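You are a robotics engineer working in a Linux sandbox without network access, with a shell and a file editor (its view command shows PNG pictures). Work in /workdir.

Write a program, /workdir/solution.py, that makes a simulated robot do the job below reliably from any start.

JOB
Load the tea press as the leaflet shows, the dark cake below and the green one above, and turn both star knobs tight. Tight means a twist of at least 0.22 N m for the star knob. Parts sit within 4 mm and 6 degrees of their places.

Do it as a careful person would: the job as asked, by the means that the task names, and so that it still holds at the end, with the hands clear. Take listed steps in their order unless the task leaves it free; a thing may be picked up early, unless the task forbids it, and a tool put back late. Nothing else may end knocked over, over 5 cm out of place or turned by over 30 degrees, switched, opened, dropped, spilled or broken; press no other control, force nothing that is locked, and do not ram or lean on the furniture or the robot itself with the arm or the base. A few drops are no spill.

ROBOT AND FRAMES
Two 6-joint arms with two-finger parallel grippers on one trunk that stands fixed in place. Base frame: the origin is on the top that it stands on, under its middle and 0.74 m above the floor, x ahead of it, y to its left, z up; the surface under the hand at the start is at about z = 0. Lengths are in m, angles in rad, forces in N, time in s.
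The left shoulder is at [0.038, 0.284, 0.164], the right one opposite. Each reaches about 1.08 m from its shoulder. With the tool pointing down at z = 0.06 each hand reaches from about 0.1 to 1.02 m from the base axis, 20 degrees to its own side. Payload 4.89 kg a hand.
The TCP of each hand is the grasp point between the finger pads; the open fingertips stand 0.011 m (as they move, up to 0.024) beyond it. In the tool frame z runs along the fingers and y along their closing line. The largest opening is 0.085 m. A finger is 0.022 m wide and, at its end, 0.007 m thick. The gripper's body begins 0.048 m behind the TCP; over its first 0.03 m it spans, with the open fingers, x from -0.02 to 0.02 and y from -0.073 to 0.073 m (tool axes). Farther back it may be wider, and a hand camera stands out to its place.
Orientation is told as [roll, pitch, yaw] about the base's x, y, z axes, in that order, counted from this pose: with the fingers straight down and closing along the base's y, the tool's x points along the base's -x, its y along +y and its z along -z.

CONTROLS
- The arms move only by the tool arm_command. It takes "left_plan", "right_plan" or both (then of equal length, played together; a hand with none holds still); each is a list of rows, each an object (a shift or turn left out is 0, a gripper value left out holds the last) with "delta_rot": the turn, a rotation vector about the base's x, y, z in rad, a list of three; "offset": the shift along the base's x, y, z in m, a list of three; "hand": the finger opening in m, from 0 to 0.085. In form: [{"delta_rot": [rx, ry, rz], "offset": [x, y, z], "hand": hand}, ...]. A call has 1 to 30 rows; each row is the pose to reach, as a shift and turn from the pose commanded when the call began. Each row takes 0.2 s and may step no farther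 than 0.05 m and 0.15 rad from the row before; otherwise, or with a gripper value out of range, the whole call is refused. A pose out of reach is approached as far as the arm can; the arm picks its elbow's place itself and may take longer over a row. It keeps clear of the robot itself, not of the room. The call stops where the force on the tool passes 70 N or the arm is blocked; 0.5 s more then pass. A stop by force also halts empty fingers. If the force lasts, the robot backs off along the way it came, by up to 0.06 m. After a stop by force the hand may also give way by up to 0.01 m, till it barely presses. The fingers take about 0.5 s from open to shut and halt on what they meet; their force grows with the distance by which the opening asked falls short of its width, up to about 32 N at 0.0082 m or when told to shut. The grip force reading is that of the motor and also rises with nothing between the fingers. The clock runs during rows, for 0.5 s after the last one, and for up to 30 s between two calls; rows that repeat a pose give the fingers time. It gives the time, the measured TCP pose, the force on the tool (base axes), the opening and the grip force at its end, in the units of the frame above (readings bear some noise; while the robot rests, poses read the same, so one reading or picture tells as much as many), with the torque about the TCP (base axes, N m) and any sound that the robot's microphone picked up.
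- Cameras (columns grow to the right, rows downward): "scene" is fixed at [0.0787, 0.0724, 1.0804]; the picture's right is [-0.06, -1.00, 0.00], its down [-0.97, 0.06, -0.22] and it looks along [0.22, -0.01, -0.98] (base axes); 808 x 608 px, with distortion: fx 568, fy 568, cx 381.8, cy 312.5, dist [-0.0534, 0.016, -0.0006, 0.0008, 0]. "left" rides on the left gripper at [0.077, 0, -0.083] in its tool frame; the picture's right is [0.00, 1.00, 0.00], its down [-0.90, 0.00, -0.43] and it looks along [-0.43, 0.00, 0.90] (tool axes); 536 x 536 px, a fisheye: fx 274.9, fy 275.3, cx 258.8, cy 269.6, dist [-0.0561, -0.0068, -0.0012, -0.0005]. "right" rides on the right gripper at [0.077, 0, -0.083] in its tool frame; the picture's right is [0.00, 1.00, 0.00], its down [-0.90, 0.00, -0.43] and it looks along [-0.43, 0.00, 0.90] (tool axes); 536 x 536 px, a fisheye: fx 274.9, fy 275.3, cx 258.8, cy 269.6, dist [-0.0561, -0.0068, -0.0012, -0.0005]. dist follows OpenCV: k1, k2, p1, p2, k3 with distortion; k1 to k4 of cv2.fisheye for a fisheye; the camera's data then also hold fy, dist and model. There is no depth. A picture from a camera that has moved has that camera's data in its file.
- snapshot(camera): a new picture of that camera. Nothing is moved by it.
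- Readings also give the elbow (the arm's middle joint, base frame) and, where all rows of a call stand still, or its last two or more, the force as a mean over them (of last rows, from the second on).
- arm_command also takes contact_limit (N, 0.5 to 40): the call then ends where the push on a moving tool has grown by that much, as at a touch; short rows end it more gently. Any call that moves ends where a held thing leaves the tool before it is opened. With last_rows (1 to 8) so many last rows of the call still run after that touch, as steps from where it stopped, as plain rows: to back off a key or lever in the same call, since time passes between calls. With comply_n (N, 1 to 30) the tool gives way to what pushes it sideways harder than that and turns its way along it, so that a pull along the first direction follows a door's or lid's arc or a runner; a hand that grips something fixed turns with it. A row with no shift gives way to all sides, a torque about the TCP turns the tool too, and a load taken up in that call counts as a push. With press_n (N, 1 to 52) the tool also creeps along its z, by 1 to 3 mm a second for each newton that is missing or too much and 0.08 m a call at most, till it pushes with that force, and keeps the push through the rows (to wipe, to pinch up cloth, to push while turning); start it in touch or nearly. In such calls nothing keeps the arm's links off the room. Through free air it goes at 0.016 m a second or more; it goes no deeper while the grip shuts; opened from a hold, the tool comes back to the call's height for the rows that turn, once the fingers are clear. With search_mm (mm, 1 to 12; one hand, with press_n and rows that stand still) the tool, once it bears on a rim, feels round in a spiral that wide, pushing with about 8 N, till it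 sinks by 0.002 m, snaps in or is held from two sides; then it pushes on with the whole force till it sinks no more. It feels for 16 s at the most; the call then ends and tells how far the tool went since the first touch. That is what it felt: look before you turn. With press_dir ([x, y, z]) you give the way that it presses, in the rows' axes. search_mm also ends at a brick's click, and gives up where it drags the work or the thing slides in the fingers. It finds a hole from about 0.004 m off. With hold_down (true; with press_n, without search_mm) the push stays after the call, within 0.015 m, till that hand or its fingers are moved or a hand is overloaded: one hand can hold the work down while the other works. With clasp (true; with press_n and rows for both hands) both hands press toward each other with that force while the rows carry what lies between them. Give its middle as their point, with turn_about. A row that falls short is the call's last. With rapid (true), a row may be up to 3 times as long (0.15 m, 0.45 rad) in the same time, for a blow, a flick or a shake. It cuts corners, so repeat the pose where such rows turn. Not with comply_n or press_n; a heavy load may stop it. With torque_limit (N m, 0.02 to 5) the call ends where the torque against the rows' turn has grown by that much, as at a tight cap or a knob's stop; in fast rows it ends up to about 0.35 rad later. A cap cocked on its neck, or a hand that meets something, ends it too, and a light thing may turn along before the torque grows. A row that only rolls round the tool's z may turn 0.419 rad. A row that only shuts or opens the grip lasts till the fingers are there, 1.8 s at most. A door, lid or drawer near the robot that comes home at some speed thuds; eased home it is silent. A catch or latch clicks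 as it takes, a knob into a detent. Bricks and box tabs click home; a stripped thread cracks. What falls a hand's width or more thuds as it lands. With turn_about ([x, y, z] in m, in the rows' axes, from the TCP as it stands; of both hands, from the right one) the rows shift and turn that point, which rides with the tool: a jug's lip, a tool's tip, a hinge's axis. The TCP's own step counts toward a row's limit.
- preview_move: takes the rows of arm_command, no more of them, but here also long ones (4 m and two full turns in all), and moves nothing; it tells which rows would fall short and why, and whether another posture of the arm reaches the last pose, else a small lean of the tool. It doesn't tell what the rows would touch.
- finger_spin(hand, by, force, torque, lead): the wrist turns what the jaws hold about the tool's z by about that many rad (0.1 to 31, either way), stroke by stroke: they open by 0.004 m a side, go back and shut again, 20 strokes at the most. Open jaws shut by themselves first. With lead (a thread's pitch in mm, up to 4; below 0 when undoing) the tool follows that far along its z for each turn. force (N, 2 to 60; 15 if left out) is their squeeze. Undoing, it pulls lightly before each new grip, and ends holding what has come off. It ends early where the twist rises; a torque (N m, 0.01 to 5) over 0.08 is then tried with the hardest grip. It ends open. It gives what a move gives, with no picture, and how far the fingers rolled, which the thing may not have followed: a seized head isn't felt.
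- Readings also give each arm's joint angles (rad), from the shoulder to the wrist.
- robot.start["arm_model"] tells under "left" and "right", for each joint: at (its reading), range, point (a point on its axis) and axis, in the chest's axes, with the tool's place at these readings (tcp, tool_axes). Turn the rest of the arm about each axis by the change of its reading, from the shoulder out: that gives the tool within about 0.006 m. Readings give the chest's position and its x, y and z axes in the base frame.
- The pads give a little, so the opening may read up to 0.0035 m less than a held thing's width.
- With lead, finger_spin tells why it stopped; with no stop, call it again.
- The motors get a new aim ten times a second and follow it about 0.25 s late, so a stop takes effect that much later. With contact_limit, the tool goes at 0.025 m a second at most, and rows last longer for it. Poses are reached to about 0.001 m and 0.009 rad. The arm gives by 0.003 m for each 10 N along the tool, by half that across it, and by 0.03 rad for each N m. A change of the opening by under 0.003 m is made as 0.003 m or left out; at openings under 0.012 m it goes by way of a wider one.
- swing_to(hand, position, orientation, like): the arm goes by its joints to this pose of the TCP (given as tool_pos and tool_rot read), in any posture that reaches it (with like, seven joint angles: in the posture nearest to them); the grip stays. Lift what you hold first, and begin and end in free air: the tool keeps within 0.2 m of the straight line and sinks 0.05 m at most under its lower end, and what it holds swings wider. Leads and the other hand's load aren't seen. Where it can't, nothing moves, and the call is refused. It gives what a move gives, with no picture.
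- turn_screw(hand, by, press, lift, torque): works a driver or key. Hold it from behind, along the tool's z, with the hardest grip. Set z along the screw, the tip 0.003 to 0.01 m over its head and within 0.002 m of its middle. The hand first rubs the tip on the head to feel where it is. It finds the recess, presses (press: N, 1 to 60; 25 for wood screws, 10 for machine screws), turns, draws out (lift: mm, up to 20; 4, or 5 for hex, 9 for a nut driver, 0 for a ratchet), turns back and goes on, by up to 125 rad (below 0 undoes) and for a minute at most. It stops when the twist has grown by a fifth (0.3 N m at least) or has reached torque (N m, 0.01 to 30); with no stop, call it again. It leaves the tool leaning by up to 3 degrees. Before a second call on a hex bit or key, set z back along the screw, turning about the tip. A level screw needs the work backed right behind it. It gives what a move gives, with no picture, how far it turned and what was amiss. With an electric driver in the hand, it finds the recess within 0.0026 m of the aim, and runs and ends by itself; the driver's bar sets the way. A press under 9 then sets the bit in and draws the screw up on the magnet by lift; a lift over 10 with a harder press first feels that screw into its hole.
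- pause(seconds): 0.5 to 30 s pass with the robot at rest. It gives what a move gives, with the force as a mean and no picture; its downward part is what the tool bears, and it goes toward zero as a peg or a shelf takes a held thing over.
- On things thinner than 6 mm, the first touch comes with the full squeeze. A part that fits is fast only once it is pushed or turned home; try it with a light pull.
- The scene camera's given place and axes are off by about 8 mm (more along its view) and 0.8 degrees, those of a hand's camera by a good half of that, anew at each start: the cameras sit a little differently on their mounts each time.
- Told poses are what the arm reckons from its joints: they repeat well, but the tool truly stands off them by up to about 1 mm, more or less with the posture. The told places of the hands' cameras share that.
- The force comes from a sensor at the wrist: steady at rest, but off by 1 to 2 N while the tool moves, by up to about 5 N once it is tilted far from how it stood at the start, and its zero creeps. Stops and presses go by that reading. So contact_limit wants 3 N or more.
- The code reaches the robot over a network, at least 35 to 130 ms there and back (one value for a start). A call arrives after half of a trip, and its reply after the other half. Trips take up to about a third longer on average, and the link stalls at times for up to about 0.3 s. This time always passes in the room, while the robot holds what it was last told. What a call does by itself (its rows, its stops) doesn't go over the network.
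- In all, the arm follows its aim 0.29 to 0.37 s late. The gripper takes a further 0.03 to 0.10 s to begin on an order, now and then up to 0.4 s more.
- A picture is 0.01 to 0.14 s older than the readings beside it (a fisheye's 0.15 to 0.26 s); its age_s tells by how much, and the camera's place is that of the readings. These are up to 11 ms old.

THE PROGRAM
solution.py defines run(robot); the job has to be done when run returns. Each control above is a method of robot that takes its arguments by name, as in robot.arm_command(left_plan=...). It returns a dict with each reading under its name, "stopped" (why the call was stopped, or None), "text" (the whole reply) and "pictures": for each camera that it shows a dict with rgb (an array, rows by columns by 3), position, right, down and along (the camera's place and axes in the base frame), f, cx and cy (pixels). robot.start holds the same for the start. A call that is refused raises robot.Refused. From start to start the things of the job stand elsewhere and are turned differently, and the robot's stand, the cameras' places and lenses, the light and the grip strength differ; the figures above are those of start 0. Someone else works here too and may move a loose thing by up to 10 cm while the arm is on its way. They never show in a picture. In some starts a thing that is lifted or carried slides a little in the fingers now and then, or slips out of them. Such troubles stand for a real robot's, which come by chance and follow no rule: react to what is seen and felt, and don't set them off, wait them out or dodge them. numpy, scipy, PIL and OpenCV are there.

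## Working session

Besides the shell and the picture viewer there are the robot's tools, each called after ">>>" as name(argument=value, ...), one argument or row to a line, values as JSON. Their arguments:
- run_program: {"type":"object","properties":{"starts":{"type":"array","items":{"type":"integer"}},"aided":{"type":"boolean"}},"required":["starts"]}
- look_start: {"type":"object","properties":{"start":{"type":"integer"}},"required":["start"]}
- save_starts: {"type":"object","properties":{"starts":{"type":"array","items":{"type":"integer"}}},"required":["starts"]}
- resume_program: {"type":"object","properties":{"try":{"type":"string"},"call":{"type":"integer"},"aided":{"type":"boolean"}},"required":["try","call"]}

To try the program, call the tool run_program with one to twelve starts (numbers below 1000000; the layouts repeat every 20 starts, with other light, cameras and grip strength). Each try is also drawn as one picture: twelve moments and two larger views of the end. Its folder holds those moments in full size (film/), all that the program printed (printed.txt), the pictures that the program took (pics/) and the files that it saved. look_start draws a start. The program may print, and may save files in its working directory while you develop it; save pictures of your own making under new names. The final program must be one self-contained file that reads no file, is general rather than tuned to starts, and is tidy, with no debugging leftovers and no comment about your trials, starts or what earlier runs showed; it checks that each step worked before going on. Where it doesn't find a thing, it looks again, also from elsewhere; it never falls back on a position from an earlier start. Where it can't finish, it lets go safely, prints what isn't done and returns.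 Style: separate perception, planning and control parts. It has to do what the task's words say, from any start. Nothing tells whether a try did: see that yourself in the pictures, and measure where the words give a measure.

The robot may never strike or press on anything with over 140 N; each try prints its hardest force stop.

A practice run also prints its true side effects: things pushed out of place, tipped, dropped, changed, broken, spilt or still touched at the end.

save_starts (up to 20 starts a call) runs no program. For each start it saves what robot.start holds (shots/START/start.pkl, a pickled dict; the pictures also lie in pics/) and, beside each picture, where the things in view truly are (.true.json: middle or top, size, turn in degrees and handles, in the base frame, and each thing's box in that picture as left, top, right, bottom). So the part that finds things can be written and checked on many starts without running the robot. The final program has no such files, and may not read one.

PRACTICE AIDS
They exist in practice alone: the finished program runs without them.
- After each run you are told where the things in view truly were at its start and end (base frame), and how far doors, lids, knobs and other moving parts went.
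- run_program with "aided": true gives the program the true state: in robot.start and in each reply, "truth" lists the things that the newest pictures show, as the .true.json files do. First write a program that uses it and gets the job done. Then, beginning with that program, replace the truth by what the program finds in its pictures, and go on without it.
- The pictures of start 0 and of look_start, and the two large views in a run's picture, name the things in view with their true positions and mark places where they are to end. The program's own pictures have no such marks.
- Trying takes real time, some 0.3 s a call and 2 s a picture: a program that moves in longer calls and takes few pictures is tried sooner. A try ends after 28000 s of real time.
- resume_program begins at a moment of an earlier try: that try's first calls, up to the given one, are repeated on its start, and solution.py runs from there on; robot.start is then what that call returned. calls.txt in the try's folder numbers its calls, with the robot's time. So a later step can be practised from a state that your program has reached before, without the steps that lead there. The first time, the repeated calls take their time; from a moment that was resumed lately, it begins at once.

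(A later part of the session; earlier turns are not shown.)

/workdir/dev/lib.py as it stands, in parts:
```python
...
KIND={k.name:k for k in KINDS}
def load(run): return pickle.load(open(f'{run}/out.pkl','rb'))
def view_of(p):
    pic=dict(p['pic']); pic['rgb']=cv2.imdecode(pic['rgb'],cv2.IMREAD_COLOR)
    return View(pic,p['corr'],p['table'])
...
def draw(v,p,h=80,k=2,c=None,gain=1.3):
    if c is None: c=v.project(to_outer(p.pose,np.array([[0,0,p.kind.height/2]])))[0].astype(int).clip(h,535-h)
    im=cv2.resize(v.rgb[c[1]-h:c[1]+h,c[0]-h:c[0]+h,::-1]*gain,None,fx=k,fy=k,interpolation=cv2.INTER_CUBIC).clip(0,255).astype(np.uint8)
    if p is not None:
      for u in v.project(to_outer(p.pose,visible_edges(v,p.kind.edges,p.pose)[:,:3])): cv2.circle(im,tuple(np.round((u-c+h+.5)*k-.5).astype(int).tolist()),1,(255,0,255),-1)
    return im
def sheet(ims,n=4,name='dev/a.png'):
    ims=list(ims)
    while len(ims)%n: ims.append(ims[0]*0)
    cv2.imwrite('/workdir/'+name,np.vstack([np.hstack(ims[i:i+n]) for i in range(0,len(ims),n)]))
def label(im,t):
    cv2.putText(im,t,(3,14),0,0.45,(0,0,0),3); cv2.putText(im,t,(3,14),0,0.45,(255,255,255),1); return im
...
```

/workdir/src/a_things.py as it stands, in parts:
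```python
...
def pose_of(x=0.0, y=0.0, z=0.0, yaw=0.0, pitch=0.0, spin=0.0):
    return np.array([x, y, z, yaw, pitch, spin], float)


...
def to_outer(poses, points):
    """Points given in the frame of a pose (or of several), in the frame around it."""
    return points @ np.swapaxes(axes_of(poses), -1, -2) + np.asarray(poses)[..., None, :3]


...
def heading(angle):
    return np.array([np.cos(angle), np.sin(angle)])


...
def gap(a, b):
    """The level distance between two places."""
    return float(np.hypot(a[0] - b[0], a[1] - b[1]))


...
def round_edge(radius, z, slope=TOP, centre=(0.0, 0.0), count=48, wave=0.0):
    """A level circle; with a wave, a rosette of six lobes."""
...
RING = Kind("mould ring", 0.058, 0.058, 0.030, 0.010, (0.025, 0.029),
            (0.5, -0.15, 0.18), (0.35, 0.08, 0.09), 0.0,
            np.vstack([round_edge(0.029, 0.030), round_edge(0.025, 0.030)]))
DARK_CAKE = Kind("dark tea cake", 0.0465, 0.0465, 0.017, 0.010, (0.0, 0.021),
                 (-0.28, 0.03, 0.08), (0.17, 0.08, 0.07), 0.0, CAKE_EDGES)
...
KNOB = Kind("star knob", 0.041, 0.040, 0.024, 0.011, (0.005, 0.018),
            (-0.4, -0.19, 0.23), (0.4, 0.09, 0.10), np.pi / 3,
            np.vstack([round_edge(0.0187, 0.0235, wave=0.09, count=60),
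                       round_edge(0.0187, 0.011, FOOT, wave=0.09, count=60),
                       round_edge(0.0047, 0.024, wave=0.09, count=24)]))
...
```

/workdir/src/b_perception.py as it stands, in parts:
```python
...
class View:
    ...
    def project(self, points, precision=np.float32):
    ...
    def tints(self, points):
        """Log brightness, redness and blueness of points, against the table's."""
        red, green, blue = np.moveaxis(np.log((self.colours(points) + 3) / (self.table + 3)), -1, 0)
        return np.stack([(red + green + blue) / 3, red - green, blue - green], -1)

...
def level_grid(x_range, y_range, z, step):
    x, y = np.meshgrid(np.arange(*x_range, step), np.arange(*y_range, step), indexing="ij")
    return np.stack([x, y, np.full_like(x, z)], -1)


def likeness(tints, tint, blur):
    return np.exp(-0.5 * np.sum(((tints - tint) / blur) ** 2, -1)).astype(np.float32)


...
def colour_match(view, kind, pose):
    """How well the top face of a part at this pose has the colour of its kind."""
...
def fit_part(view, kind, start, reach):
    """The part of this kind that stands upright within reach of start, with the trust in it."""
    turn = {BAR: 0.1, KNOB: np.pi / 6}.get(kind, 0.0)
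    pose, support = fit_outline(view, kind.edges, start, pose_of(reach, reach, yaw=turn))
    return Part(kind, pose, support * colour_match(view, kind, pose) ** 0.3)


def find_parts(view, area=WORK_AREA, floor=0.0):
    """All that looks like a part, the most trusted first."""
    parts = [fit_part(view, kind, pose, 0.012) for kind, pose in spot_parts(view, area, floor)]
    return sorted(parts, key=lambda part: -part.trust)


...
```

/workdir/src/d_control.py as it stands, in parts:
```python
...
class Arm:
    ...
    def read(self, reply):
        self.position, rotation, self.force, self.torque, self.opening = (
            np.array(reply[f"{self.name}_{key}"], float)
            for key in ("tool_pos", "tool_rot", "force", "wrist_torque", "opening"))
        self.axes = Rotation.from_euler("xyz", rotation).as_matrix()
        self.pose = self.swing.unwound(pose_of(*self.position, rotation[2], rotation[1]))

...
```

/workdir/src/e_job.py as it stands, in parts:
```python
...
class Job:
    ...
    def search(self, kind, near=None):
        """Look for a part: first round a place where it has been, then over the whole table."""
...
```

>>> run_program(
  starts=[0,1,3,5,6,7,8,9,10,11,12,13],
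  aided=true,
)

```text
start 0: the program ran to its end; ended at 592 s after 427 calls; force stops 0; side effects: none; picture: runs/020_start0/film.png
truly, at the start (base frame, m): mould ring middle [0.432, 0.061, 0.015], turned -159.0 degrees; dark tea cake middle [0.286, 0.331, 0.009], turned 177.0 degrees; plunger middle [0.426, 0.32, 0.012], turned -98.0 degrees; mould ring middle [0.283, -0.139, 0.015], turned 74.0 degrees; green tea cake middle [0.38, -0.145, 0.009], turned 70.0 degrees; plunger middle [0.17, -0.243, 0.012], turned 97.0 degrees; pressure cap middle [0.181, 0.211, 0.011], turned -104.0 degrees; yoke bar middle [0.18, 0.057, 0.009], turned -87.0 degrees; star knob middle [0.334, -0.355, 0.012], turned 138.0 degrees; star knob middle [0.09, 0.037, 0.012], turned 130.0 degrees; leaflet middle [0.613, 0.154, 0.133], turned -83.0 degrees
truly, at the end (base frame, m): mould ring middle [0.315, 0.051, 0.031], turned -133.0 degrees; plunger middle [0.315, 0.051, 0.053], turned -99.0 degrees; mould ring middle [0.315, 0.051, 0.072], turned 90.0 degrees; plunger middle [0.315, 0.05, 0.094], turned 93.0 degrees; pressure cap middle [0.315, 0.051, 0.111], turned -115.0 degrees; yoke bar middle [0.315, 0.05, 0.131], turned -90.0 degrees; star knob middle [0.315, 0.115, 0.159], turned 90.0 degrees; star knob middle [0.315, -0.015, 0.159], turned -39.0 degrees; leaflet middle [0.613, 0.154, 0.133], turned -83.0 degrees

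start 1: the program ran to its end; ended at 591 s after 406 calls; force stops 0; side effects: none; picture: runs/020_start1/film.png
truly, at the start (base frame, m): mould ring middle [0.432, 0.21, 0.015], turned -99.0 degrees; dark tea cake middle [0.034, 0.179, 0.009], turned 121.0 degrees; plunger middle [0.347, 0.306, 0.012], turned 87.0 degrees; mould ring middle [0.215, -0.249, 0.015], turned 14.0 degrees; green tea cake middle [0.458, -0.092, 0.009], turned -128.0 degrees; plunger middle [0.433, 0.045, 0.012], turned 131.0 degrees; pressure cap middle [0.25, 0.35, 0.011], turned 157.0 degrees; yoke bar middle [0.166, 0.149, 0.009], turned -78.0 degrees; star knob middle [0.259, -0.123, 0.012], turned 36.0 degrees; star knob middle [0.333, -0.081, 0.012], turned -89.0 degrees; leaflet middle [0.649, 0.007, 0.133], turned -89.0 degrees
truly, at the end (base frame, m): mould ring middle [0.314, 0.101, 0.031], turned -105.0 degrees; plunger middle [0.314, 0.1, 0.094], turned 42.0 degrees; mould ring middle [0.315, 0.1, 0.072], turned 40.0 degrees; plunger middle [0.315, 0.101, 0.053], turned 146.0 degrees; pressure cap middle [0.313, 0.1, 0.111], turned 162.0 degrees; yoke bar middle [0.315, 0.101, 0.131], turned -90.0 degrees; star knob middle [0.315, 0.165, 0.159], turned -56.0 degrees; star knob middle [0.315, 0.035, 0.159], turned 145.0 degrees; leaflet middle [0.649, 0.007, 0.133], turned -89.0 degrees

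start 3: the program ran to its end; ended at 443 s after 260 calls; force stops 0; side effects: none; picture: runs/020_start3/film.png
truly, at the start (base frame, m): mould ring middle [0.256, 0.08, 0.015], turned -53.0 degrees; dark tea cake middle [0.041, -0.1, 0.009], turned -99.0 degrees; plunger middle [0.343, 0.194, 0.012], turned -140.0 degrees; mould ring middle [0.064, -0.193, 0.015], turned -87.0 degrees; green tea cake middle [0.152, -0.174, 0.009], turned -150.0 degrees; plunger middle [0.274, -0.124, 0.012], turned 150.0 degrees; pressure cap middle [0.176, 0.196, 0.011], turned 15.0 degrees; yoke bar middle [0.028, 0.149, 0.009], turned 59.0 degrees; star knob middle [0.333, -0.365, 0.012], turned -170.0 degrees; star knob middle [0.241, -0.336, 0.012], turned -125.0 degrees; leaflet middle [0.457, -0.092, 0.133], turned -95.0 degrees
truly, at the end (base frame, m): mould ring middle [0.165, -0.001, 0.031], turned -104.0 degrees; plunger middle [0.165, -0.001, 0.053], turned -151.0 degrees; mould ring middle [0.166, -0.001, 0.072], turned -92.0 degrees; pressure cap middle [0.165, 0.0, 0.111], turned 20.0 degrees; yoke bar middle [0.165, 0.0, 0.131], turned 90.0 degrees; star knob middle [0.165, 0.065, 0.159], turned 102.0 degrees; star knob middle [0.165, -0.065, 0.16], turned 128.0 degrees; leaflet middle [0.457, -0.092, 0.133], turned -95.0 degrees

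start 5: the program ran to its end; ended at 545 s after 369 calls; force stops 0; side effects: press yoke is still touched; picture: runs/020_start5/film.png
truly, at the start (base frame, m): mould ring middle [0.199, 0.231, 0.015], turned 38.0 degrees; dark tea cake middle [0.397, 0.398, 0.009], turned -83.0 degrees; plunger middle [0.069, 0.166, 0.012], turned 94.0 degrees; mould ring middle [0.362, -0.127, 0.015], turned 74.0 degrees; green tea cake middle [0.422, -0.03, 0.009], turned 85.0 degrees; plunger middle [0.156, -0.053, 0.012], turned -4.0 degrees; pressure cap middle [0.27, 0.439, 0.011], turned 28.0 degrees; yoke bar middle [0.415, 0.253, 0.009], turned 131.0 degrees; star knob middle [0.171, 0.039, 0.012], turned 29.0 degrees; star knob middle [0.443, -0.301, 0.012], turned -158.0 degrees; leaflet middle [0.603, 0.053, 0.133], turned -90.0 degrees
truly, at the end (base frame, m): mould ring middle [0.316, 0.1, 0.031], turned 62.0 degrees; plunger middle [0.316, 0.1, 0.094], turned 93.0 degrees; mould ring middle [0.316, 0.101, 0.072], turned 73.0 degrees; plunger middle [0.316, 0.1, 0.053], turned 11.0 degrees; pressure cap middle [0.315, 0.1, 0.111], turned 29.0 degrees; yoke bar middle [0.316, 0.101, 0.312], turned 90.0 degrees; star knob middle [0.171, 0.039, 0.012], turned 29.0 degrees; star knob middle [0.443, -0.301, 0.012], turned -158.0 degrees; leaflet middle [0.603, 0.053, 0.133], turned -90.0 degrees
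Not done: the yoke bar did not go in

start 6: the program ran to its end; ended at 2059 s after 1287 calls; force stops 0; side effects: none; picture: runs/020_start6/film.png
truly, at the start (base frame, m): mould ring middle [0.365, 0.259, 0.015], turned -6.0 degrees; dark tea cake middle [0.569, 0.279, 0.009], turned 176.0 degrees; plunger middle [0.486, 0.049, 0.012], turned 135.0 degrees; mould ring middle [0.211, 0.06, 0.015], turned 178.0 degrees; green tea cake middle [0.29, -0.238, 0.009], turned -70.0 degrees; plunger middle [0.298, -0.13, 0.012], turned -41.0 degrees; pressure cap middle [0.277, 0.258, 0.011], turned -85.0 degrees; yoke bar middle [0.477, 0.16, 0.009], turned -9.0 degrees; star knob middle [0.299, -0.356, 0.012], turned 118.0 degrees; star knob middle [0.468, -0.223, 0.012], turned 54.0 degrees; leaflet middle [0.698, 0.006, 0.133], turned -90.0 degrees
truly, at the end (base frame, m): mould ring middle [0.365, 0.05, 0.072], turned 19.0 degrees; plunger middle [0.365, 0.05, 0.053], turned 135.0 degrees; mould ring middle [0.365, 0.05, 0.031], turned 172.0 degrees; plunger middle [0.365, 0.049, 0.094], turned -30.0 degrees; pressure cap middle [0.364, 0.049, 0.111], turned -87.0 degrees; yoke bar middle [0.366, 0.051, 0.131], turned -90.0 degrees; star knob middle [0.365, 0.115, 0.161], turned -31.0 degrees; star knob middle [0.365, -0.015, 0.159], turned -43.0 degrees
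Not done: the star knob could not be taken

start 7: the program ran to its end; ended at 455 s after 266 calls; force stops 0; side effects: none; picture: runs/020_start7/film.png
truly, at the start (base frame, m): mould ring middle [0.151, 0.081, 0.015], turned 161.0 degrees; dark tea cake middle [0.507, 0.269, 0.009], turned -31.0 degrees; plunger middle [0.358, 0.147, 0.012], turned -29.0 degrees; mould ring middle [0.405, -0.445, 0.015], turned -154.0 degrees; green tea cake middle [0.24, -0.216, 0.009], turned -127.0 degrees; plunger middle [0.501, -0.05, 0.012], turned 172.0 degrees; pressure cap middle [0.184, 0.273, 0.011], turned -21.0 degrees; yoke bar middle [0.234, -0.07, 0.009], turned -99.0 degrees; star knob middle [0.515, 0.027, 0.012], turned -62.0 degrees; star knob middle [0.323, -0.279, 0.012], turned -84.0 degrees; leaflet middle [0.71, 0.062, 0.133], turned -89.0 degrees
truly, at the end (base frame, m): mould ring middle [0.365, -0.05, 0.072], turned 158.0 degrees; plunger middle [0.365, -0.05, 0.094], turned -44.0 degrees; mould ring middle [0.365, -0.049, 0.031], turned -120.0 degrees; plunger middle [0.365, -0.049, 0.053], turned 171.0 degrees; pressure cap middle [0.364, -0.05, 0.111], turned -16.0 degrees; yoke bar middle [0.365, -0.05, 0.131], turned -90.0 degrees; star knob middle [0.365, -0.115, 0.159], turned 156.0 degrees; star knob middle [0.365, 0.015, 0.159], turned -161.0 degrees; leaflet middle [0.71, 0.062, 0.133], turned -89.0 degrees

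start 8: the program ran to its end; ended at 457 s after 305 calls; force stops 0; side effects: none; picture: runs/020_start8/film.png
truly, at the start (base frame, m): mould ring middle [0.162, 0.136, 0.015], turned 116.0 degrees; dark tea cake middle [0.362, 0.117, 0.009], turned 68.0 degrees; plunger middle [0.47, -0.22, 0.012], turned 40.0 degrees; mould ring middle [0.22, -0.041, 0.015], turned 40.0 degrees; green tea cake middle [0.327, -0.299, 0.009], turned -24.0 degrees; plunger middle [0.187, -0.141, 0.012], turned 49.0 degrees; pressure cap middle [0.273, 0.243, 0.011], turned 151.0 degrees; yoke bar middle [0.475, 0.011, 0.009], turned 109.0 degrees; star knob middle [0.182, -0.275, 0.012], turned 42.0 degrees; star knob middle [0.486, -0.364, 0.012], turned 14.0 degrees; leaflet middle [0.658, -0.139, 0.133], turned -94.0 degrees
truly, at the end (base frame, m): mould ring middle [0.365, -0.05, 0.072], turned 119.0 degrees; plunger middle [0.365, -0.05, 0.094], turned 71.0 degrees; mould ring middle [0.365, -0.05, 0.031], turned 5.0 degrees; plunger middle [0.365, -0.05, 0.053], turned 49.0 degrees; pressure cap middle [0.365, -0.05, 0.111], turned 151.0 degrees; yoke bar middle [0.365, -0.05, 0.131], turned 90.0 degrees; star knob middle [0.365, -0.115, 0.159], turned -8.0 degrees; star knob middle [0.365, 0.015, 0.159], turned -71.0 degrees; leaflet middle [0.658, -0.139, 0.133], turned -94.0 degrees

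start 9: the program ran to its end; ended at 456 s after 278 calls; force stops 0; side effects: none; picture: runs/020_start9/film.png
truly, at the start (base frame, m): mould ring middle [0.328, 0.218, 0.015], turned -5.0 degrees; dark tea cake middle [0.375, 0.459, 0.009], turned 106.0 degrees; plunger middle [0.133, 0.146, 0.012], turned 172.0 degrees; mould ring middle [0.5, -0.052, 0.015], turned -34.0 degrees; green tea cake middle [0.338, -0.293, 0.009], turned 66.0 degrees; plunger middle [0.375, -0.177, 0.012], turned 173.0 degrees; pressure cap middle [0.229, 0.327, 0.011], turned -139.0 degrees; yoke bar middle [0.245, -0.073, 0.009], turned 81.0 degrees; star knob middle [0.404, 0.193, 0.012], turned -13.0 degrees; star knob middle [0.497, -0.206, 0.012], turned 8.0 degrees; leaflet middle [0.678, 0.063, 0.133], turned -97.0 degrees
truly, at the end (base frame, m): mould ring middle [0.365, 0.05, 0.031], turned 4.0 degrees; plunger middle [0.366, 0.051, 0.094], turned 172.0 degrees; mould ring middle [0.366, 0.051, 0.072], turned -50.0 degrees; plunger middle [0.366, 0.051, 0.053], turned 173.0 degrees; pressure cap middle [0.365, 0.05, 0.111], turned -135.0 degrees; yoke bar middle [0.364, 0.05, 0.131], turned 90.0 degrees; star knob middle [0.365, 0.115, 0.159], turned -5.0 degrees; star knob middle [0.365, -0.015, 0.159], turned -103.0 degrees; leaflet middle [0.678, 0.063, 0.133], turned -97.0 degrees

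start 10: the program ran to its end; ended at 2607 s after 1538 calls; force stops 0; side effects: none; picture: runs/020_start10/film.png
truly, at the start (base frame, m): mould ring middle [0.41, 0.332, 0.015], turned 151.0 degrees; dark tea cake middle [0.116, 0.129, 0.009], turned -147.0 degrees; plunger middle [0.297, 0.328, 0.012], turned 170.0 degrees; mould ring middle [0.114, -0.121, 0.015], turned 15.0 degrees; green tea cake middle [0.402, -0.227, 0.009], turned -67.0 degrees; plunger middle [0.413, -0.135, 0.012], turned 107.0 degrees; pressure cap middle [0.486, 0.024, 0.011], turned 85.0 degrees; yoke bar middle [0.31, -0.16, 0.009], turned 74.0 degrees; star knob middle [0.396, -0.364, 0.012], turned -102.0 degrees; star knob middle [0.151, -0.031, 0.012], turned -21.0 degrees; leaflet middle [0.656, -0.069, 0.133], turned -88.0 degrees
truly, at the end (base frame, m): 
Not done: the star knob could not be taken

start 11: the program ran to its end; ended at 457 s after 298 calls; force stops 0; side effects: none; picture: runs/020_start11/film.png
truly, at the start (base frame, m): mould ring middle [0.513, -0.078, 0.015], turned -1.0 degrees; dark tea cake middle [0.378, 0.273, 0.009], turned 52.0 degrees; plunger middle [0.391, 0.143, 0.012], turned 10.0 degrees; mould ring middle [0.479, -0.418, 0.015], turned 70.0 degrees; green tea cake middle [0.225, -0.362, 0.009], turned 55.0 degrees; plunger middle [0.209, -0.073, 0.012], turned 59.0 degrees; pressure cap middle [0.506, 0.299, 0.011], turned -43.0 degrees; yoke bar middle [0.247, 0.144, 0.009], turned -114.0 degrees; star knob middle [0.26, -0.177, 0.012], turned -118.0 degrees; star knob middle [0.395, -0.256, 0.012], turned 4.0 degrees; leaflet middle [0.707, -0.071, 0.133], turned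 -89.0 degrees
truly, at the end (base frame, m): mould ring middle [0.365, -0.05, 0.031], turned -36.0 degrees; plunger middle [0.365, -0.051, 0.053], turned 11.0 degrees; mould ring middle [0.364, -0.051, 0.072], turned 100.0 degrees; plunger middle [0.364, -0.051, 0.094], turned 58.0 degrees; pressure cap middle [0.363, -0.05, 0.111], turned -88.0 degrees; yoke bar middle [0.364, -0.05, 0.131], turned -90.0 degrees; star knob middle [0.365, 0.015, 0.159], turned -119.0 degrees; star knob middle [0.365, -0.115, 0.159], turned -128.0 degrees; leaflet middle [0.707, -0.071, 0.133], turned -89.0 degrees

start 12: the program ran to its end; ended at 591 s after 394 calls; force stops 0; side effects: none; picture: runs/020_start12/film.png
truly, at the start (base frame, m): mould ring middle [0.42, 0.13, 0.015], turned 168.0 degrees; dark tea cake middle [0.408, 0.345, 0.009], turned -46.0 degrees; plunger middle [0.097, 0.111, 0.012], turned -23.0 degrees; mould ring middle [0.248, -0.361, 0.015], turned 123.0 degrees; green tea cake middle [0.438, 0.03, 0.009], turned -102.0 degrees; plunger middle [0.344, -0.303, 0.012], turned 84.0 degrees; pressure cap middle [0.282, 0.221, 0.011], turned -51.0 degrees; yoke bar middle [0.15, -0.058, 0.009], turned 127.0 degrees; star knob middle [0.354, -0.211, 0.012], turned 48.0 degrees; star knob middle [0.443, -0.409, 0.012], turned -169.0 degrees; leaflet middle [0.633, -0.109, 0.133], turned -83.0 degrees
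truly, at the end (base frame, m): mould ring middle [0.315, 0.0, 0.031], turned 148.0 degrees; plunger middle [0.315, 0.001, 0.053], turned -11.0 degrees; mould ring middle [0.315, 0.002, 0.072], turned 138.0 degrees; plunger middle [0.315, 0.002, 0.094], turned 95.0 degrees; pressure cap middle [0.315, 0.003, 0.111], turned -79.0 degrees; yoke bar middle [0.316, 0.0, 0.131], turned 90.0 degrees; star knob middle [0.315, -0.065, 0.16], turned -100.0 degrees; star knob middle [0.315, 0.065, 0.161], turned 73.0 degrees; leaflet middle [0.633, -0.109, 0.133], turned -83.0 degrees
Not done: 0.0852 is not a number from 0 to 0.085

start 13: the program ran to its end; ended at 1614 s after 929 calls; force stops 0; side effects: none; picture: runs/020_start13/film.png
truly, at the start (base frame, m): mould ring middle [0.356, 0.005, 0.015], turned -143.0 degrees; dark tea cake middle [0.28, 0.362, 0.009], turned 145.0 degrees; plunger middle [0.285, 0.271, 0.012], turned 52.0 degrees; mould ring middle [0.286, -0.116, 0.015], turned -30.0 degrees; green tea cake middle [0.387, -0.245, 0.009], turned 154.0 degrees; plunger middle [0.232, -0.351, 0.012], turned -147.0 degrees; pressure cap middle [0.184, 0.374, 0.011], turned -22.0 degrees; yoke bar middle [0.115, -0.113, 0.009], turned -90.0 degrees; star knob middle [0.11, 0.039, 0.012], turned 61.0 degrees; star knob middle [0.194, -0.209, 0.012], turned -106.0 degrees; leaflet middle [0.553, -0.033, 0.133], turned -96.0 degrees
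truly, at the end (base frame, m): mould ring middle [0.266, 0.05, 0.031], turned 167.0 degrees; plunger middle [0.266, 0.05, 0.053], turned 35.0 degrees; mould ring middle [0.266, 0.049, 0.072], turned -30.0 degrees; plunger middle [0.267, 0.05, 0.094], turned -154.0 degrees; pressure cap middle [0.267, 0.05, 0.111], turned -32.0 degrees; yoke bar middle [0.265, 0.049, 0.131], turned -90.0 degrees; star knob middle [0.265, -0.015, 0.159], turned -6.0 degrees; star knob middle [0.265, 0.115, 0.161], turned 82.0 degrees; leaflet middle [0.553, -0.033, 0.133], turned -96.0 degrees
Not done: 0.0851 is not a number from 0 to 0.085
```

```bash
cd /workdir; cat > dev/ev.py <<'E'
import sys,re,glob
# brief list of notable events of runs
for run in sorted(sys.argv[1:],key=lambda r:(r.split('_')[0],int(r.split('start')[1]))):
    print('##',run[5:]); tag='';n=0;last=None
    for l in open(run+'/log.txt'):
        l=l.rstrip()
        if '] == ' in l: tag=l.split('== ')[1].split()[0 if 'tea' in l else -1]; continue
        show=any(w in l for w in('TROUBLE','SOUND','ODD','Traceback','Error','close False','SEARCH','REFUSED','NOTE')) or ('STOP' in l and 'left the tool' not in l)
        m=re.search(r'slide \[(.*?)\] \[(.*?)\].*believed \[(.*?)\] tilt (\d+)',l)
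        if m:
            s=[float(x) for x in m[1].split()];t=[float(x) for x in m[3].split()]
            show=max(map(abs,s))>0.002 or max(map(abs,t))>2 or int(m[4])>1 or abs(float(m[2].split()[0]))>0.06
        key=re.sub(r'[-\d.\s]+','',l)[:30]
        if show and key!=last and n<int(__import__('os').environ.get('N',14)): print('  ',tag,re.sub(r' +',' ',l)[:150]); n+=1; last=key
E
python3 dev/ev.py runs/020_*
```

```text
## 020_start0
   dark [74 112] SEARCH dark tea cake [0.2893 0.336 0. 0. 0. 0. ]
   dark [116 153] TROUBLE the dark tea cake could not be taken [0.2876 0.3311 0.077 1.042 0. 0. ]
   dark [117 154] SEARCH dark tea cake [0.288 0.3305 0. 0. 0. 0. ]
   dark [165 200] TROUBLE the dark tea cake could not be taken [ 0.2841 0.3322 0.0774 1.042 -0.002 0. ]
   dark [166 202] SEARCH dark tea cake [0.2842 0.3315 0. 0. 0. 0. ]
   bar [330 451] SEARCH yoke bar None
   knob [383 523] REFUSED arm_command the rows must be a list of 1 to 30 entries
   knob [383 523] TROUBLE the rows must be a list of 1 to 30 entries [ 0.3143 -0.0154 0.183 3.5222 -0.009 0. ] | true-believed [ 0.6 -0. -1.8] tilt 0
## 020_start1
   dark [84 128] close False [0.032 0.1803 0. 0. ] 0.7 0.0631
   dark [94 140] TROUBLE the dark tea cake slipped from the jaws [0.0317 0.1861 0.0759 1.299 0.29 0. ] | true-believed [ 10.2 0.6 -38.3] tilt 0
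   dark [95 141] SEARCH dark tea cake [0.0317 0.1861 0.0759 1.299 0.29 0. ]
   dark [106 156] close False [0.0286 0.1778 0. 0. ] 0.72 0.0628
   dark [114 166] TROUBLE the dark tea cake slipped from the jaws [0.0288 0.1824 0.0765 1.295 0.292 0. ] | true-believed [ 11.8 -0.1 -35.4] tilt 0
   dark [115 167] SEARCH dark tea cake [0.0288 0.1824 0.0765 1.295 0.292 0. ]
   dark [128 184] close False [0.0241 0.177 0. 0. ] 0.53 0.0628
   dark [158 220] TROUBLE the dark tea cake slipped from the jaws [0.0221 0.1817 0.0788 1.288 0.295 0. ] | true-believed [ 11.1 0.1 -38.9] tilt 0
   dark [159 221] SEARCH dark tea cake [0.0221 0.1817 0.0788 1.288 0.295 0. ]
   dark [172 239] close False [0.0181 0.1774 0. 0. ] 0.7 0.0628
   dark [203 275] TROUBLE the dark tea cake slipped from the jaws [0.014 0.1826 0.0775 1.284 0.297 0. ] | true-believed [ 10.6 0.8 -39.7] tilt 0
   dark [204 276] SEARCH dark tea cake [0.014 0.1826 0.0775 1.284 0.297 0. ]
   bar [343 498] TROUBLE the yoke bar is out of reach [0.3143 0.1004 0.215 1.307 0.002 0. ]
## 020_start3
   green [142 228] slide [ 0. 0. -0.0001] [ 0.0051 -0.0016] 0.871 | true-believed [-2.2 -0.1 -0.3] tilt 0
## 020_start5
   bar [228 345] TROUBLE the yoke bar did not go in [ 0.316 0.0995 0.1986 -1.574 -0.007 0. ] | true-believed [-1.7 -0. 0.1] tilt 0
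## 020_start6
   ring [118 171] SOUND heard: thud
   ring [118 171] TROUBLE the mould ring slipped from the jaws [ 0.3737 0.1614 0.2176 0.356 -0.009 0. ] | true-believed [ 14.4 52. -188.9] tilt 0
   ring [119 172] SEARCH mould ring [ 0.3737 0.1614 0.2176 0.356 -0.009 0. ]
   cap [191 265] SOUND heard: thud
   cap [191 265] TROUBLE the pressure cap slipped from the jaws [0.3258 0.1704 0.2129 1.047 0. 0. ] | true-believed [ 37. 53.9 -186.1] tilt 0
   cap [192 266] SEARCH pressure cap [0.3258 0.1704 0.2129 1.047 0. 0. ]
   knob [276 405] slide [-0.0019 0. -0.0011] [0.0561 0.0003] 0.8909 | true-believed [-0.2 0.4 -2.3] tilt 1
   knob [281 411] REFUSED arm_command the rows must be a list of 1 to 30 entries
   knob [281 411] TROUBLE the rows must be a list of 1 to 30 entries [ 0.3659 0.114 0.1854 2.335 -0.057 0. ] | true-believed [ 0.2 -0. -1. ] tilt 0
   knob [282 412] TROUBLE the star knob slipped from the jaws [ 0.3684 0.1317 0.2443 2.309 -0.056 0. ] | true-believed [-14.5 13.3 -59.3] tilt 0
   knob [283 414] SEARCH star knob [ 0.3684 0.1317 0.2443 2.309 -0.056 0. ]
   knob [430 663] TROUBLE the star knob could not be taken [ 0.3745 -0.5973 0.0781 -1.04 0.002 0. ]
   knob [431 664] SEARCH star knob [ 0.3748 -0.597 0. 0.2668 0. 0. ]
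   knob [582 910] TROUBLE the star knob could not be taken [ 0.3822 -0.5979 0.0785 -0.768 0.007 0. ]
## 020_start7
   cap [179 303] SEARCH pressure cap None
   bar [217 375] slide [-0.0003 -0.0005 0.0025] [ 0.0365 -0.0017] 0.9091 | true-believed [-0.8 -0.1 0.3] tilt 0
## 020_start8
   knob [216 316] SEARCH star knob [ 0.1817 -0.2746 0. 0.2358 0. 0. ]
   knob [236 342] SOUND heard: thud
   knob [236 342] TROUBLE the star knob slipped from the jaws [ 0.3277 -0.1578 0.2444 1.185 -0.006 0. ] | true-believed [ -40.3 10.3 -208.7] tilt 10
   knob [237 344] SEARCH star knob [ 0.3277 -0.1578 0.2444 1.185 -0.006 0. ]
   knob [275 414] slide [-0.0034 0.0004 -0.0022] [0.0339 0.0134] 0.7273 | true-believed [-0.5 -0.1 -5.2] tilt 0
   knob [280 420] REFUSED arm_command the rows must be a list of 1 to 30 entries
   knob [280 420] TROUBLE the rows must be a list of 1 to 30 entries [ 0.3648 0.0147 0.1886 3.5042 -0.028 0. ] | true-believed [ 2. -0.2 -3.3] tilt 0
## 020_start9
   ring [66 111] slide [-0.0022 -0.0005 -0.0022] [0.0314 0. ] 0.9167 | true-believed [-0.5 -0.1 -3.5] tilt 1
   knob [238 386] SEARCH star knob [ 0.2084 -0.5811 0. -5.9126 0. 0. ]
## 020_start10
   ring [130 219] TROUBLE the mould ring slipped from the jaws [ 0.1137 -0.1206 0.0744 0.965 0.002 0. ] | true-believed [ 14. -3.2 -45. ] tilt 0
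   ring [131 220] SEARCH mould ring [ 0.1137 -0.1206 0.0744 0.965 0.002 0. ]
   cap [204 317] slide [ 0.0004 0.0001 -0.0002] [-0.0075 0. ] 0.9159 | true-believed [-2.1 -0.2 0.1] tilt 0
   bar [228 348] TROUBLE the yoke bar did not go in [ 0.3657 0.0511 0.1997 1.573 -0.001 0. ] | true-believed [-1.5 0.8 -0.4] tilt 1
   knob [281 424] TROUBLE the star knob slipped from the jaws [ 0.3973 -0.3637 0.0791 -0.47 0.003 0. ] | true-believed [ 26.6 2.3 -32.6] tilt 108
   knob [282 426] SEARCH star knob [ 0.3973 -0.3637 0.0791 -0.47 0.003 0. ]
   knob [285 428] ODD star knob [0.422, -0.374, 0.024] 108
   knob [297 447] SEARCH star knob [ 0.5558 -0.5946 0. -0.6335 0. 0. ]
   knob [300 450] ODD star knob [0.422, -0.374, 0.024] 108
   knob [328 500] SEARCH star knob [ 0.3632 -0.6008 0. 0.5147 0. 0. ]
   knob [331 503] ODD star knob [0.422, -0.374, 0.024] 108
   knob [349 538] SEARCH star knob [ 0.3875 -0.5956 0. -1.1759 0. 0. ]
   knob [352 540] ODD star knob [0.422, -0.374, 0.024] 108
   knob [379 589] SEARCH star knob [ 0.364 -0.602 0. 0.4705 0. 0. ]
## 020_start11
   ring [114 170] SEARCH mould ring [ 0.4808 -0.4204 0. 0. 0. 0. ]
   plunger [161 255] SEARCH plunger None
   knob [237 358] REFUSED arm_command the rows must be a list of 1 to 30 entries
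   knob [237 358] TROUBLE the rows must be a list of 1 to 30 entries [ 0.3649 -0.1156 0.1838 1.96 -0.009 0. ] | true-believed [-1.7 -0. 1. ] tilt 0
   knob [253 380] slide [-0.0025 0.0003 0.0023] [0.042 0.0192] 0.8909 | true-believed [-0.2 -0.1 0.6] tilt 0
   knob [257 385] REFUSED arm_command the rows must be a list of 1 to 30 entries
   knob [257 385] TROUBLE the rows must be a list of 1 to 30 entries [ 0.3632 -0.1128 0.1836 1.967 -0.047 0. ] | true-believed [ 1.6 0.3 -2.3] tilt 3
## 020_start12
   plunger [103 169] TROUBLE the plunger slipped from the jaws [ 0.3165 -0.0006 0.0944 -0.78 0.002 0. ] | true-believed [-1.3 2. -7.6] tilt 3
   plunger [153 234] SOUND heard: thud
   plunger [153 234] TROUBLE the plunger slipped from the jaws [ 0.3365 -0.0906 0.2285 -1.045 -0.009 0. ] | true-believed [ -90.6 27.7 -157.4] tilt 0
   plunger [154 235] SEARCH plunger [ 0.3365 -0.0906 0.2285 -1.045 -0.009 0. ]
   cap [189 279] slide [ 0.0004 0.0001 -0.0033] [-0.0048 0. ] 0.9065 | true-believed [-2.3 -0.1 -2.6] tilt 0
   bar [213 309] TROUBLE the yoke bar did not go in [ 0.3164 -0.0011 0.2006 -1.576 0.005 0. ] | true-believed [-2.1 -0.4 0.6] tilt 3
   bar [228 329] TROUBLE the yoke bar slipped from the jaws [ 0.2004 -0.0605 0.1428 -1.558 -0.007 0. ] | true-believed [ -4. -29.1 -114.8] tilt 0
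   bar [229 330] SEARCH yoke bar [ 0.2004 -0.0605 0.1428 -1.558 -0.007 0. ]
   bar [244 348] slide [ 0.0003 -0.0002 0.0002] [0.005 0.0076] 0.9773 | true-believed [-2.4 -0.2 -0.1] tilt 0
   bar [249 354] TROUBLE the yoke bar did not go in [ 0.3173 -0.0001 0.199 -1.571 -0.002 0. ] | true-believed [-2.2 -0.3 0.5] tilt 1
   bar [265 376] slide [ 0.0004 -0.0001 -0.0001] [ 0.0026 -0.0001] 0.9545 | true-believed [-2.1 -0.2 -0.1] tilt 0
   bar [270 382] TROUBLE the yoke bar did not go in [ 0.3163 -0.0002 0.1997 -1.573 0.005 0. ] | true-believed [-1.9 -0.4 0.4] tilt 0
   bar [286 405] slide [ 0.0001 -0.0001 0.0002] [0.0074 0.0041] 0.9659 | true-believed [-2.2 -0.2 0.1] tilt 0
   knob [336 492] REFUSED arm_command the rows must be a list of 1 to 30 entries
## 020_start13
   ring [118 182] TROUBLE the mould ring slipped from the jaws [ 0.2868 -0.1165 0.075 1.049 0. 0. ] | true-believed [ 0.2 0.2 -45.5] tilt 0
   ring [119 184] SEARCH mould ring [ 0.2868 -0.1165 0.075 1.049 0. 0. ]
   plunger [178 288] slide [-0.0008 0.0001 -0.0031] [0.007 0. ] 0.8061 | true-believed [-0.4 -0.5 -4. ] tilt 0
   knob [296 502] REFUSED arm_command the rows must be a list of 1 to 30 entries
   knob [296 502] TROUBLE the rows must be a list of 1 to 30 entries [ 0.265 0.115 0.1861 2.199 -0.046 0. ] | true-believed [-0.8 -0.2 -1.2] tilt 0
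   knob [297 504] TROUBLE the star knob slipped from the jaws [ 0.2791 0.1366 0.2448 2.182 -0.045 0. ] | true-believed [-13. 24.1 -59.4] tilt 0
   knob [298 506] SEARCH star knob [ 0.2791 0.1366 0.2448 2.182 -0.045 0. ]
   knob [484 839] TROUBLE the star knob could not be taken [ 0.3654 -0.606 0.0789 -1.04 -0.009 0. ]
   knob [485 840] SEARCH star knob [ 0.3643 -0.6039 0. -0.7794 0. 0. ]
   knob [700 1217] TROUBLE the star knob could not be taken [ 0.3586 -0.6009 0.0786 -1.044 -0.007 0. ]
   knob [701 1218] SEARCH star knob [ 0.3573 -0.5988 0. 0.2635 0. 0. ]
   knob [925 1611] TROUBLE no star knob was found [ 0.5801 0.0998 0.3299 -0.002 0. 0. ]
   knob [926 1611] REFUSED arm_command 0.0851 is not a number from 0 to 0.085
   knob [926 1611] TROUBLE 0.0851 is not a number from 0 to 0.085 [ 0.5801 0.0998 0.3299 -0.002 0. 0. ]
```

```bash
cd /workdir; sed -n '/== dark/,+14p' runs/020_start1/log.txt | cut -c1-170 | sed 's/  */ /g'; cat > dev/t8.py <<'E'
exec(open('/workdir/dev/lib.py').read())
ims=[]
def at(run,n0,place,kind=None,skip=0):
    P=[p for p in load(run)['pics'] if p['n']>=n0]; p=P[skip]; v=view_of(p)
    c=v.project(np.array([place]))[0].astype(int).clip(80,455)
    f=None
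    if kind:
        f=fit_part(v,kind,pose_of(*place[:2]),0.008)
        pts=level_grid((-.012,.012),(-.012,.012),kind.height,0.002)
        print(run,p['n'],p['who'],round(f.trust,2),round(colour_match(v,kind,f.pose),2),np.median(v.tints(pts+f.pose[:3]).reshape(-1,3),0).round(2).tolist(),[round(q.trust,2) for q in find_parts(v,np.add.outer(place[:2],(-.2,.2))) if gap(q.pose,place)<0.02])
    ims.append(label(draw(v,f,c=c),run[-8:]+' '+str(p['n'])))
at('runs/020_start10',283,(0.422,-0.374,0.02))
at('runs/020_start10',283,(0.422,-0.374,0.02),skip=1)
at('runs/020_start10',283,(0.422,-0.374,0.02),skip=2)
at('runs/020_start10',326,(0.3632,-0.6008,0.02),KNOB)
at('runs/020_start0',73,(0.286,0.331,0.01),DARK_CAKE)
at('runs/020_start0',73,(0.286,0.331,0.01),DARK_CAKE,1)
at('runs/020_start1',76,(0.032,0.18,0.01),DARK_CAKE)
at('runs/020_start1',88,(0.032,0.18,0.01))
sheet(ims)
E
python3 dev/t8.py
```

```text
[74 114] == dark tea cake
[76 117] reach right [0.044 0.1802 0.0336 1.3036 0.3 ]
[84 128] close False [0.032 0.1803 0. 0. ] 0.7 0.0631
[86 130] reach right [0.0334 0.1855 0.0336 1.298 0.3 ]
[92 139] STOP stopped in row 1 (right hand): the held thing left the tool; the commanded pose is now the measured one
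[93 139] grasped -0.0016 0.8095 
[94 140] STOP stopped in row 1 (right hand): the held thing left the tool; the commanded pose is now the measured one
[94 140] TROUBLE the dark tea cake slipped from the jaws [0.0317 0.1861 0.0759 1.299 0.29 0. ] | true-believed [ 10.2 0.6 -38.3] tilt 0
[95 141] == dark tea cake
[95 141] SEARCH dark tea cake [0.0317 0.1861 0.0759 1.299 0.29 0. ]
[98 143] knob(0.463,-0.545) t0.54 e468 | knob(0.387,-0.548) t0.53 e444 | knob(0.190,-0.548) t0.58 e431 | ring(0.214,-0.248) t0.90 e1 | knob(0.333,-0.080) t0.93 e1 | g
[100 147] reach right [0.0305 0.1834 0.0336 1.299 0.3 ]
[106 156] close False [0.0286 0.1778 0. 0. ] 0.72 0.0628
[108 158] reach right [0.0301 0.1829 0.0336 1.295 0.3 ]
[112 165] STOP stopped in row 1 (right hand): the held thing left the tool; the commanded pose is now the measured one
[115 167] == dark tea cake
[115 167] SEARCH dark tea cake [0.0288 0.1824 0.0765 1.295 0.292 0. ]
[118 170] knob(0.463,-0.545) t0.54 e468 | knob(0.387,-0.548) t0.53 e444 | knob(0.190,-0.548) t0.58 e431 | ring(0.214,-0.248) t0.90 e1 | knob(0.333,-0.080) t0.93 e1 | 
[120 173] reach right [0.0275 0.1817 0.0336 1.295 0.3 ]
[128 184] close False [0.0241 0.177 0. 0. ] 0.53 0.0628
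[130 186] reach right [0.0256 0.1821 0.0336 1.288 0.3 ]
[136 194] STOP stopped in row 1 (right hand): the held thing left the tool; the commanded pose is now the measured one
[138 196] close False [0.0213 0.1779 0. 0. ] 0.64 0.0631
[140 198] reach right [0.0228 0.183 0.0336 1.288 0.3 ]
[148 209] close False [0.0202 0.1756 0. 0. ] 0.75 0.0624
[150 210] reach right [0.0217 0.1808 0.0336 1.288 0.3 ]
[156 219] STOP stopped in row 1 (right hand): the held thing left the tool; the commanded pose is now the measured one
[157 219] grasped 0.0015 0.7188 
[158 220] TROUBLE the dark tea cake slipped from the jaws [0.0221 0.1817 0.0788 1.288 0.295 0. ] | true-believed [ 11.1 0.1 -38.9] tilt 0
[159 221] == dark tea cake
[204 276] == dark tea cake
[204 276] SEARCH dark tea cake [0.014 0.1826 0.0775 1.284 0.297 0. ]
[207 279] knob(0.463,-0.545) t0.54 e468 | knob(0.387,-0.548) t0.53 e444 | knob(0.190,-0.548) t0.58 e431 | ring(0.214,-0.248) t0.90 e1 | knob(0.333,-0.080) t0.93 e1 | 
[209 283] reach right [0.0143 0.181 0.0336 1.286 0.3 ]
[215 292] STOP stopped in row 1 (right hand): the held thing left the tool; the commanded pose is now the measured one
[216 292] grasped 0.0014 0.6719 
[217 293] close True [0.0102 0.1739 0. 0. ] 0.72 0.0468
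[217 293] SET ASIDE
[223 304] reach right [ 0.14 -0.1 0.0321 1.049 0. ]
[229 312] grasped -0.0007 0.791 
[230 313] close True [ 0.1394 -0.0987 0. 0. ] 0.9 0.0468
[232 316] slide [ 0.0002 0. -0.0001] [-0.0064 -0.0059] 0.576 | true-believed [-0.4 -0.3 0.6] tilt 0
[236 322] lower dark tea cake True -0.0006 [ 0.2 -0.3 1.5] | true-believed [-1. -0.2 0.1] tilt 1
[240 326] seated [-0.0011 0.0044] 0.7588 
[240 326] == plunger
runs/020_start10 328 ['take', 'start_knob', 'persist'] 0.13 0.92 [-0.49000000953674316, -0.2199999988079071, 0.2199999988079071] []
runs/020_start0 74 ['take', 'load', 'persist'] 0.16 0.05 [-0.8399999737739563, 0.03999999910593033, 0.029999999329447746] [0.25]
runs/020_start0 77 ['look_from', 'search', 'take'] 0.71 0.76 [-0.4300000071525574, 0.019999999552965164, 0.07000000029802322] [0.71, 0.24, 0.16]
runs/020_start1 77 ['take', 'load', 'persist'] 0.7 0.7 [-0.41999998688697815, 0.009999999776482582, 0.09000000357627869] [0.66, 0.35, 0.18, 0.13]
```

View /workdir/dev/a.png

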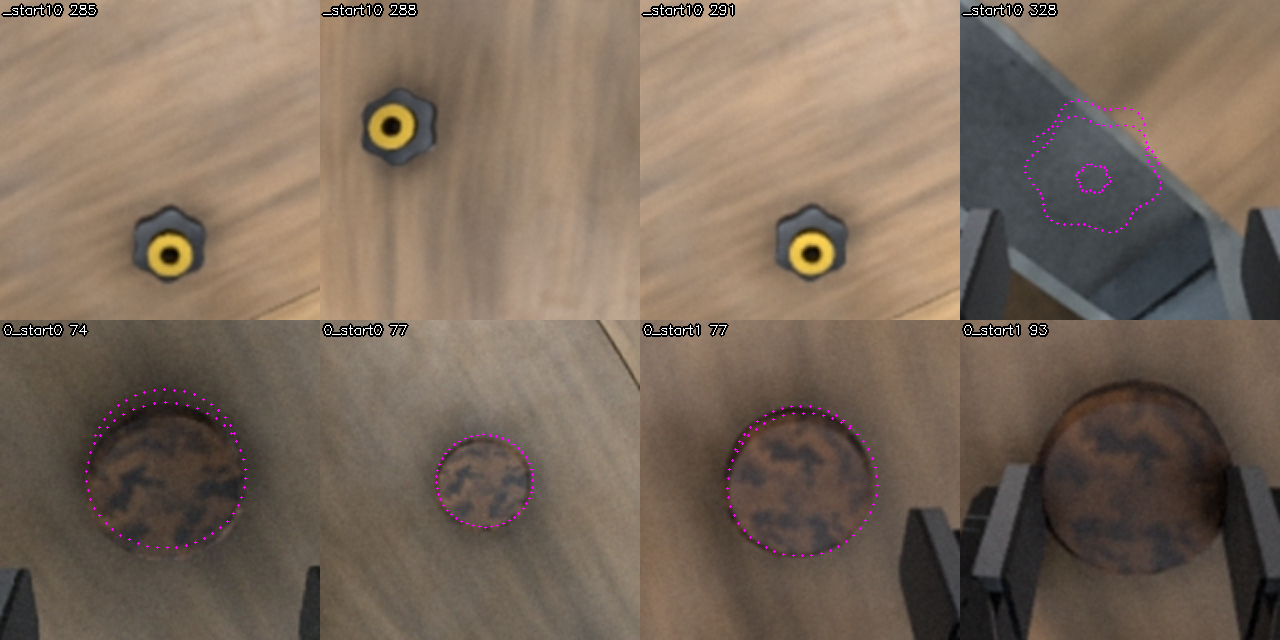

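```bash
cd /workdir; cat > dev/t9.py <<'E'
exec(open('/workdir/dev/lib.py').read())
import collections
def surround(v,p):
    k=p.kind; a=np.arange(36)*np.pi/18; d=heading(a).T
    pts=np.column_stack([d*(k.width/2+0.02)+np.sign(d[:,:1])*[(k.length-k.width)/2,0],np.zeros(36)])
    return v.tints(to_outer(p.pose,pts)[None])[0]
R=collections.defaultdict(list); PH=[]
for run in sorted(glob.glob('runs/020_*'))+sorted(glob.glob('runs/019_*')):
    seen=set()
    for p in load(run)['pics']:
        w=p['who'][0]
        if w not in('take','look_from') or p['table'] is None or p['n']>300: continue
        v=None
        for t in p['truth']:
            k=KIND.get(t['name']); c=np.array(t['centre'])
            if k is None or c[2]>0.02 or gap(c,p['pose'])>(0.02 if w=='take' else 0.07) or (w,k.name,tuple(c)) in seen: continue
            seen.add((w,k.name,tuple(c))); v=v or view_of(p)
            f=fit_part(v,k,pose_of(c[0]+0.003,c[1]-0.003,0,np.radians(t['yaw'])),0.012)
            pts=level_grid((-.012,.012),(-.012,.012),k.height,0.002) if k is not RING else round_edge(0.027,0.03)[None,:,:3]
            s=surround(v,f); tint=np.median(v.tints(pts+f.pose[:3]).reshape(-1,3),0)
            R[k.name,w].append(np.r_[((f.pose[:3]-c)*[1,1,0])@p['axes'][:,:2]*1e3,f.trust,tint,np.median(s,0),np.mean(likeness(s,(0,0,0),(1,.1,.1)))])
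np.set_printoptions(precision=2)
for k in sorted(R):
    a=np.array(R[k]); print(k[0][:8].ljust(8),k[1][:4],len(a),'err',a[:,:2].mean(0),a[:,:2].std(0),'trust',a[:,2].min().round(2),'tint',a[:,3:6].mean(0),a[:,3:6].std(0),'rel',(a[:,3:6]-a[:,6:9]).mean(0),(a[:,3:6]-a[:,6:9]).std(0),'tab',a[:,9].min().round(2))
E
python3 dev/t9.py
```

```text
dark tea look 6 err [-0.04  0.3 ] [0.92 1.2 ] trust 0.66 tint [-0.37  0.01  0.09] [0.06 0.01 0.01] rel [-0.17  0.03  0.06] [0.02 0.01 0.01] tab 0.86
dark tea take 28 err [0.48 0.94] [1.45 1.43] trust 0.16 tint [-0.49  0.02  0.08] [0.13 0.02 0.02] rel [-0.23  0.04  0.06] [0.08 0.02 0.02] tab 0.62
green te take 14 err [0.16 0.02] [0.92 0.95] trust 0.66 tint [-0.15 -0.34 -0.2 ] [0.09 0.01 0.03] rel [ 0.04 -0.34 -0.19] [0.12 0.01 0.02] tab 0.81
mould ri look 4 err [ 0.6  -0.47] [0.43 0.97] trust 0.88 tint [ 0.73 -0.19  0.21] [0.06 0.01 0.01] rel [ 0.86 -0.17  0.19] [0.14 0.01 0.03] tab 0.67
mould ri take 33 err [0.46 0.15] [0.72 0.8 ] trust 0.52 tint [ 0.39 -0.23  0.25] [0.15 0.02 0.02] rel [ 0.62 -0.21  0.23] [0.11 0.02 0.02] tab 0.54
plunger  look 1 err [1.27 0.27] [0. 0.] trust 0.96 tint [ 0.62 -0.06 -0.05] [0. 0. 0.] rel [ 0.68 -0.04 -0.07] [0. 0. 0.] tab 0.83
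plunger  take 30 err [0.36 0.06] [0.98 0.73] trust 0.56 tint [ 0.21 -0.06 -0.08] [0.12 0.01 0.02] rel [ 0.49 -0.05 -0.08] [0.1  0.01 0.03] tab 0.77
pressure look 1 err [ 0.58 -0.3 ] [0. 0.] trust 0.99 tint [ 0.2   0.01 -0.75] [0. 0. 0.] rel [ 0.43  0.03 -0.8 ] [0. 0. 0.] tab 0.8
pressure take 15 err [ 0.56 -0.4 ] [1.18 0.51] trust 0.82 tint [-0.24 -0.01 -0.76] [0.17 0.02 0.04] rel [ 0.13  0.02 -0.79] [0.21 0.02 0.03] tab 0.47
star kno look 2 err [ 0.77 -0.92] [0.91 0.12] trust 0.95 tint [-0.39 -0.21  0.25] [0.24 0.   0.01] rel [-0.33 -0.2   0.25] [0.13 0.   0.02] tab 0.89
star kno take 26 err [0.64 0.1 ] [0.76 0.65] trust 0.57 tint [-0.78 -0.23  0.27] [0.24 0.02 0.02] rel [-0.52 -0.22  0.28] [0.24 0.02 0.04] tab 0.69
yoke bar look 2 err [ 0.77 -0.34] [0.17 0.97] trust 0.8 tint [-0.36  0.2   0.05] [0.04 0.02 0.02] rel [-0.23  0.21  0.05] [0.04 0.01 0.01] tab 0.5
yoke bar take 22 err [0.83 0.35] [0.8  0.71] trust 0.77 tint [-0.31  0.16  0.08] [0.11 0.04 0.03] rel [-0.17  0.17  0.07] [0.09 0.04 0.04] tab 0.51
```

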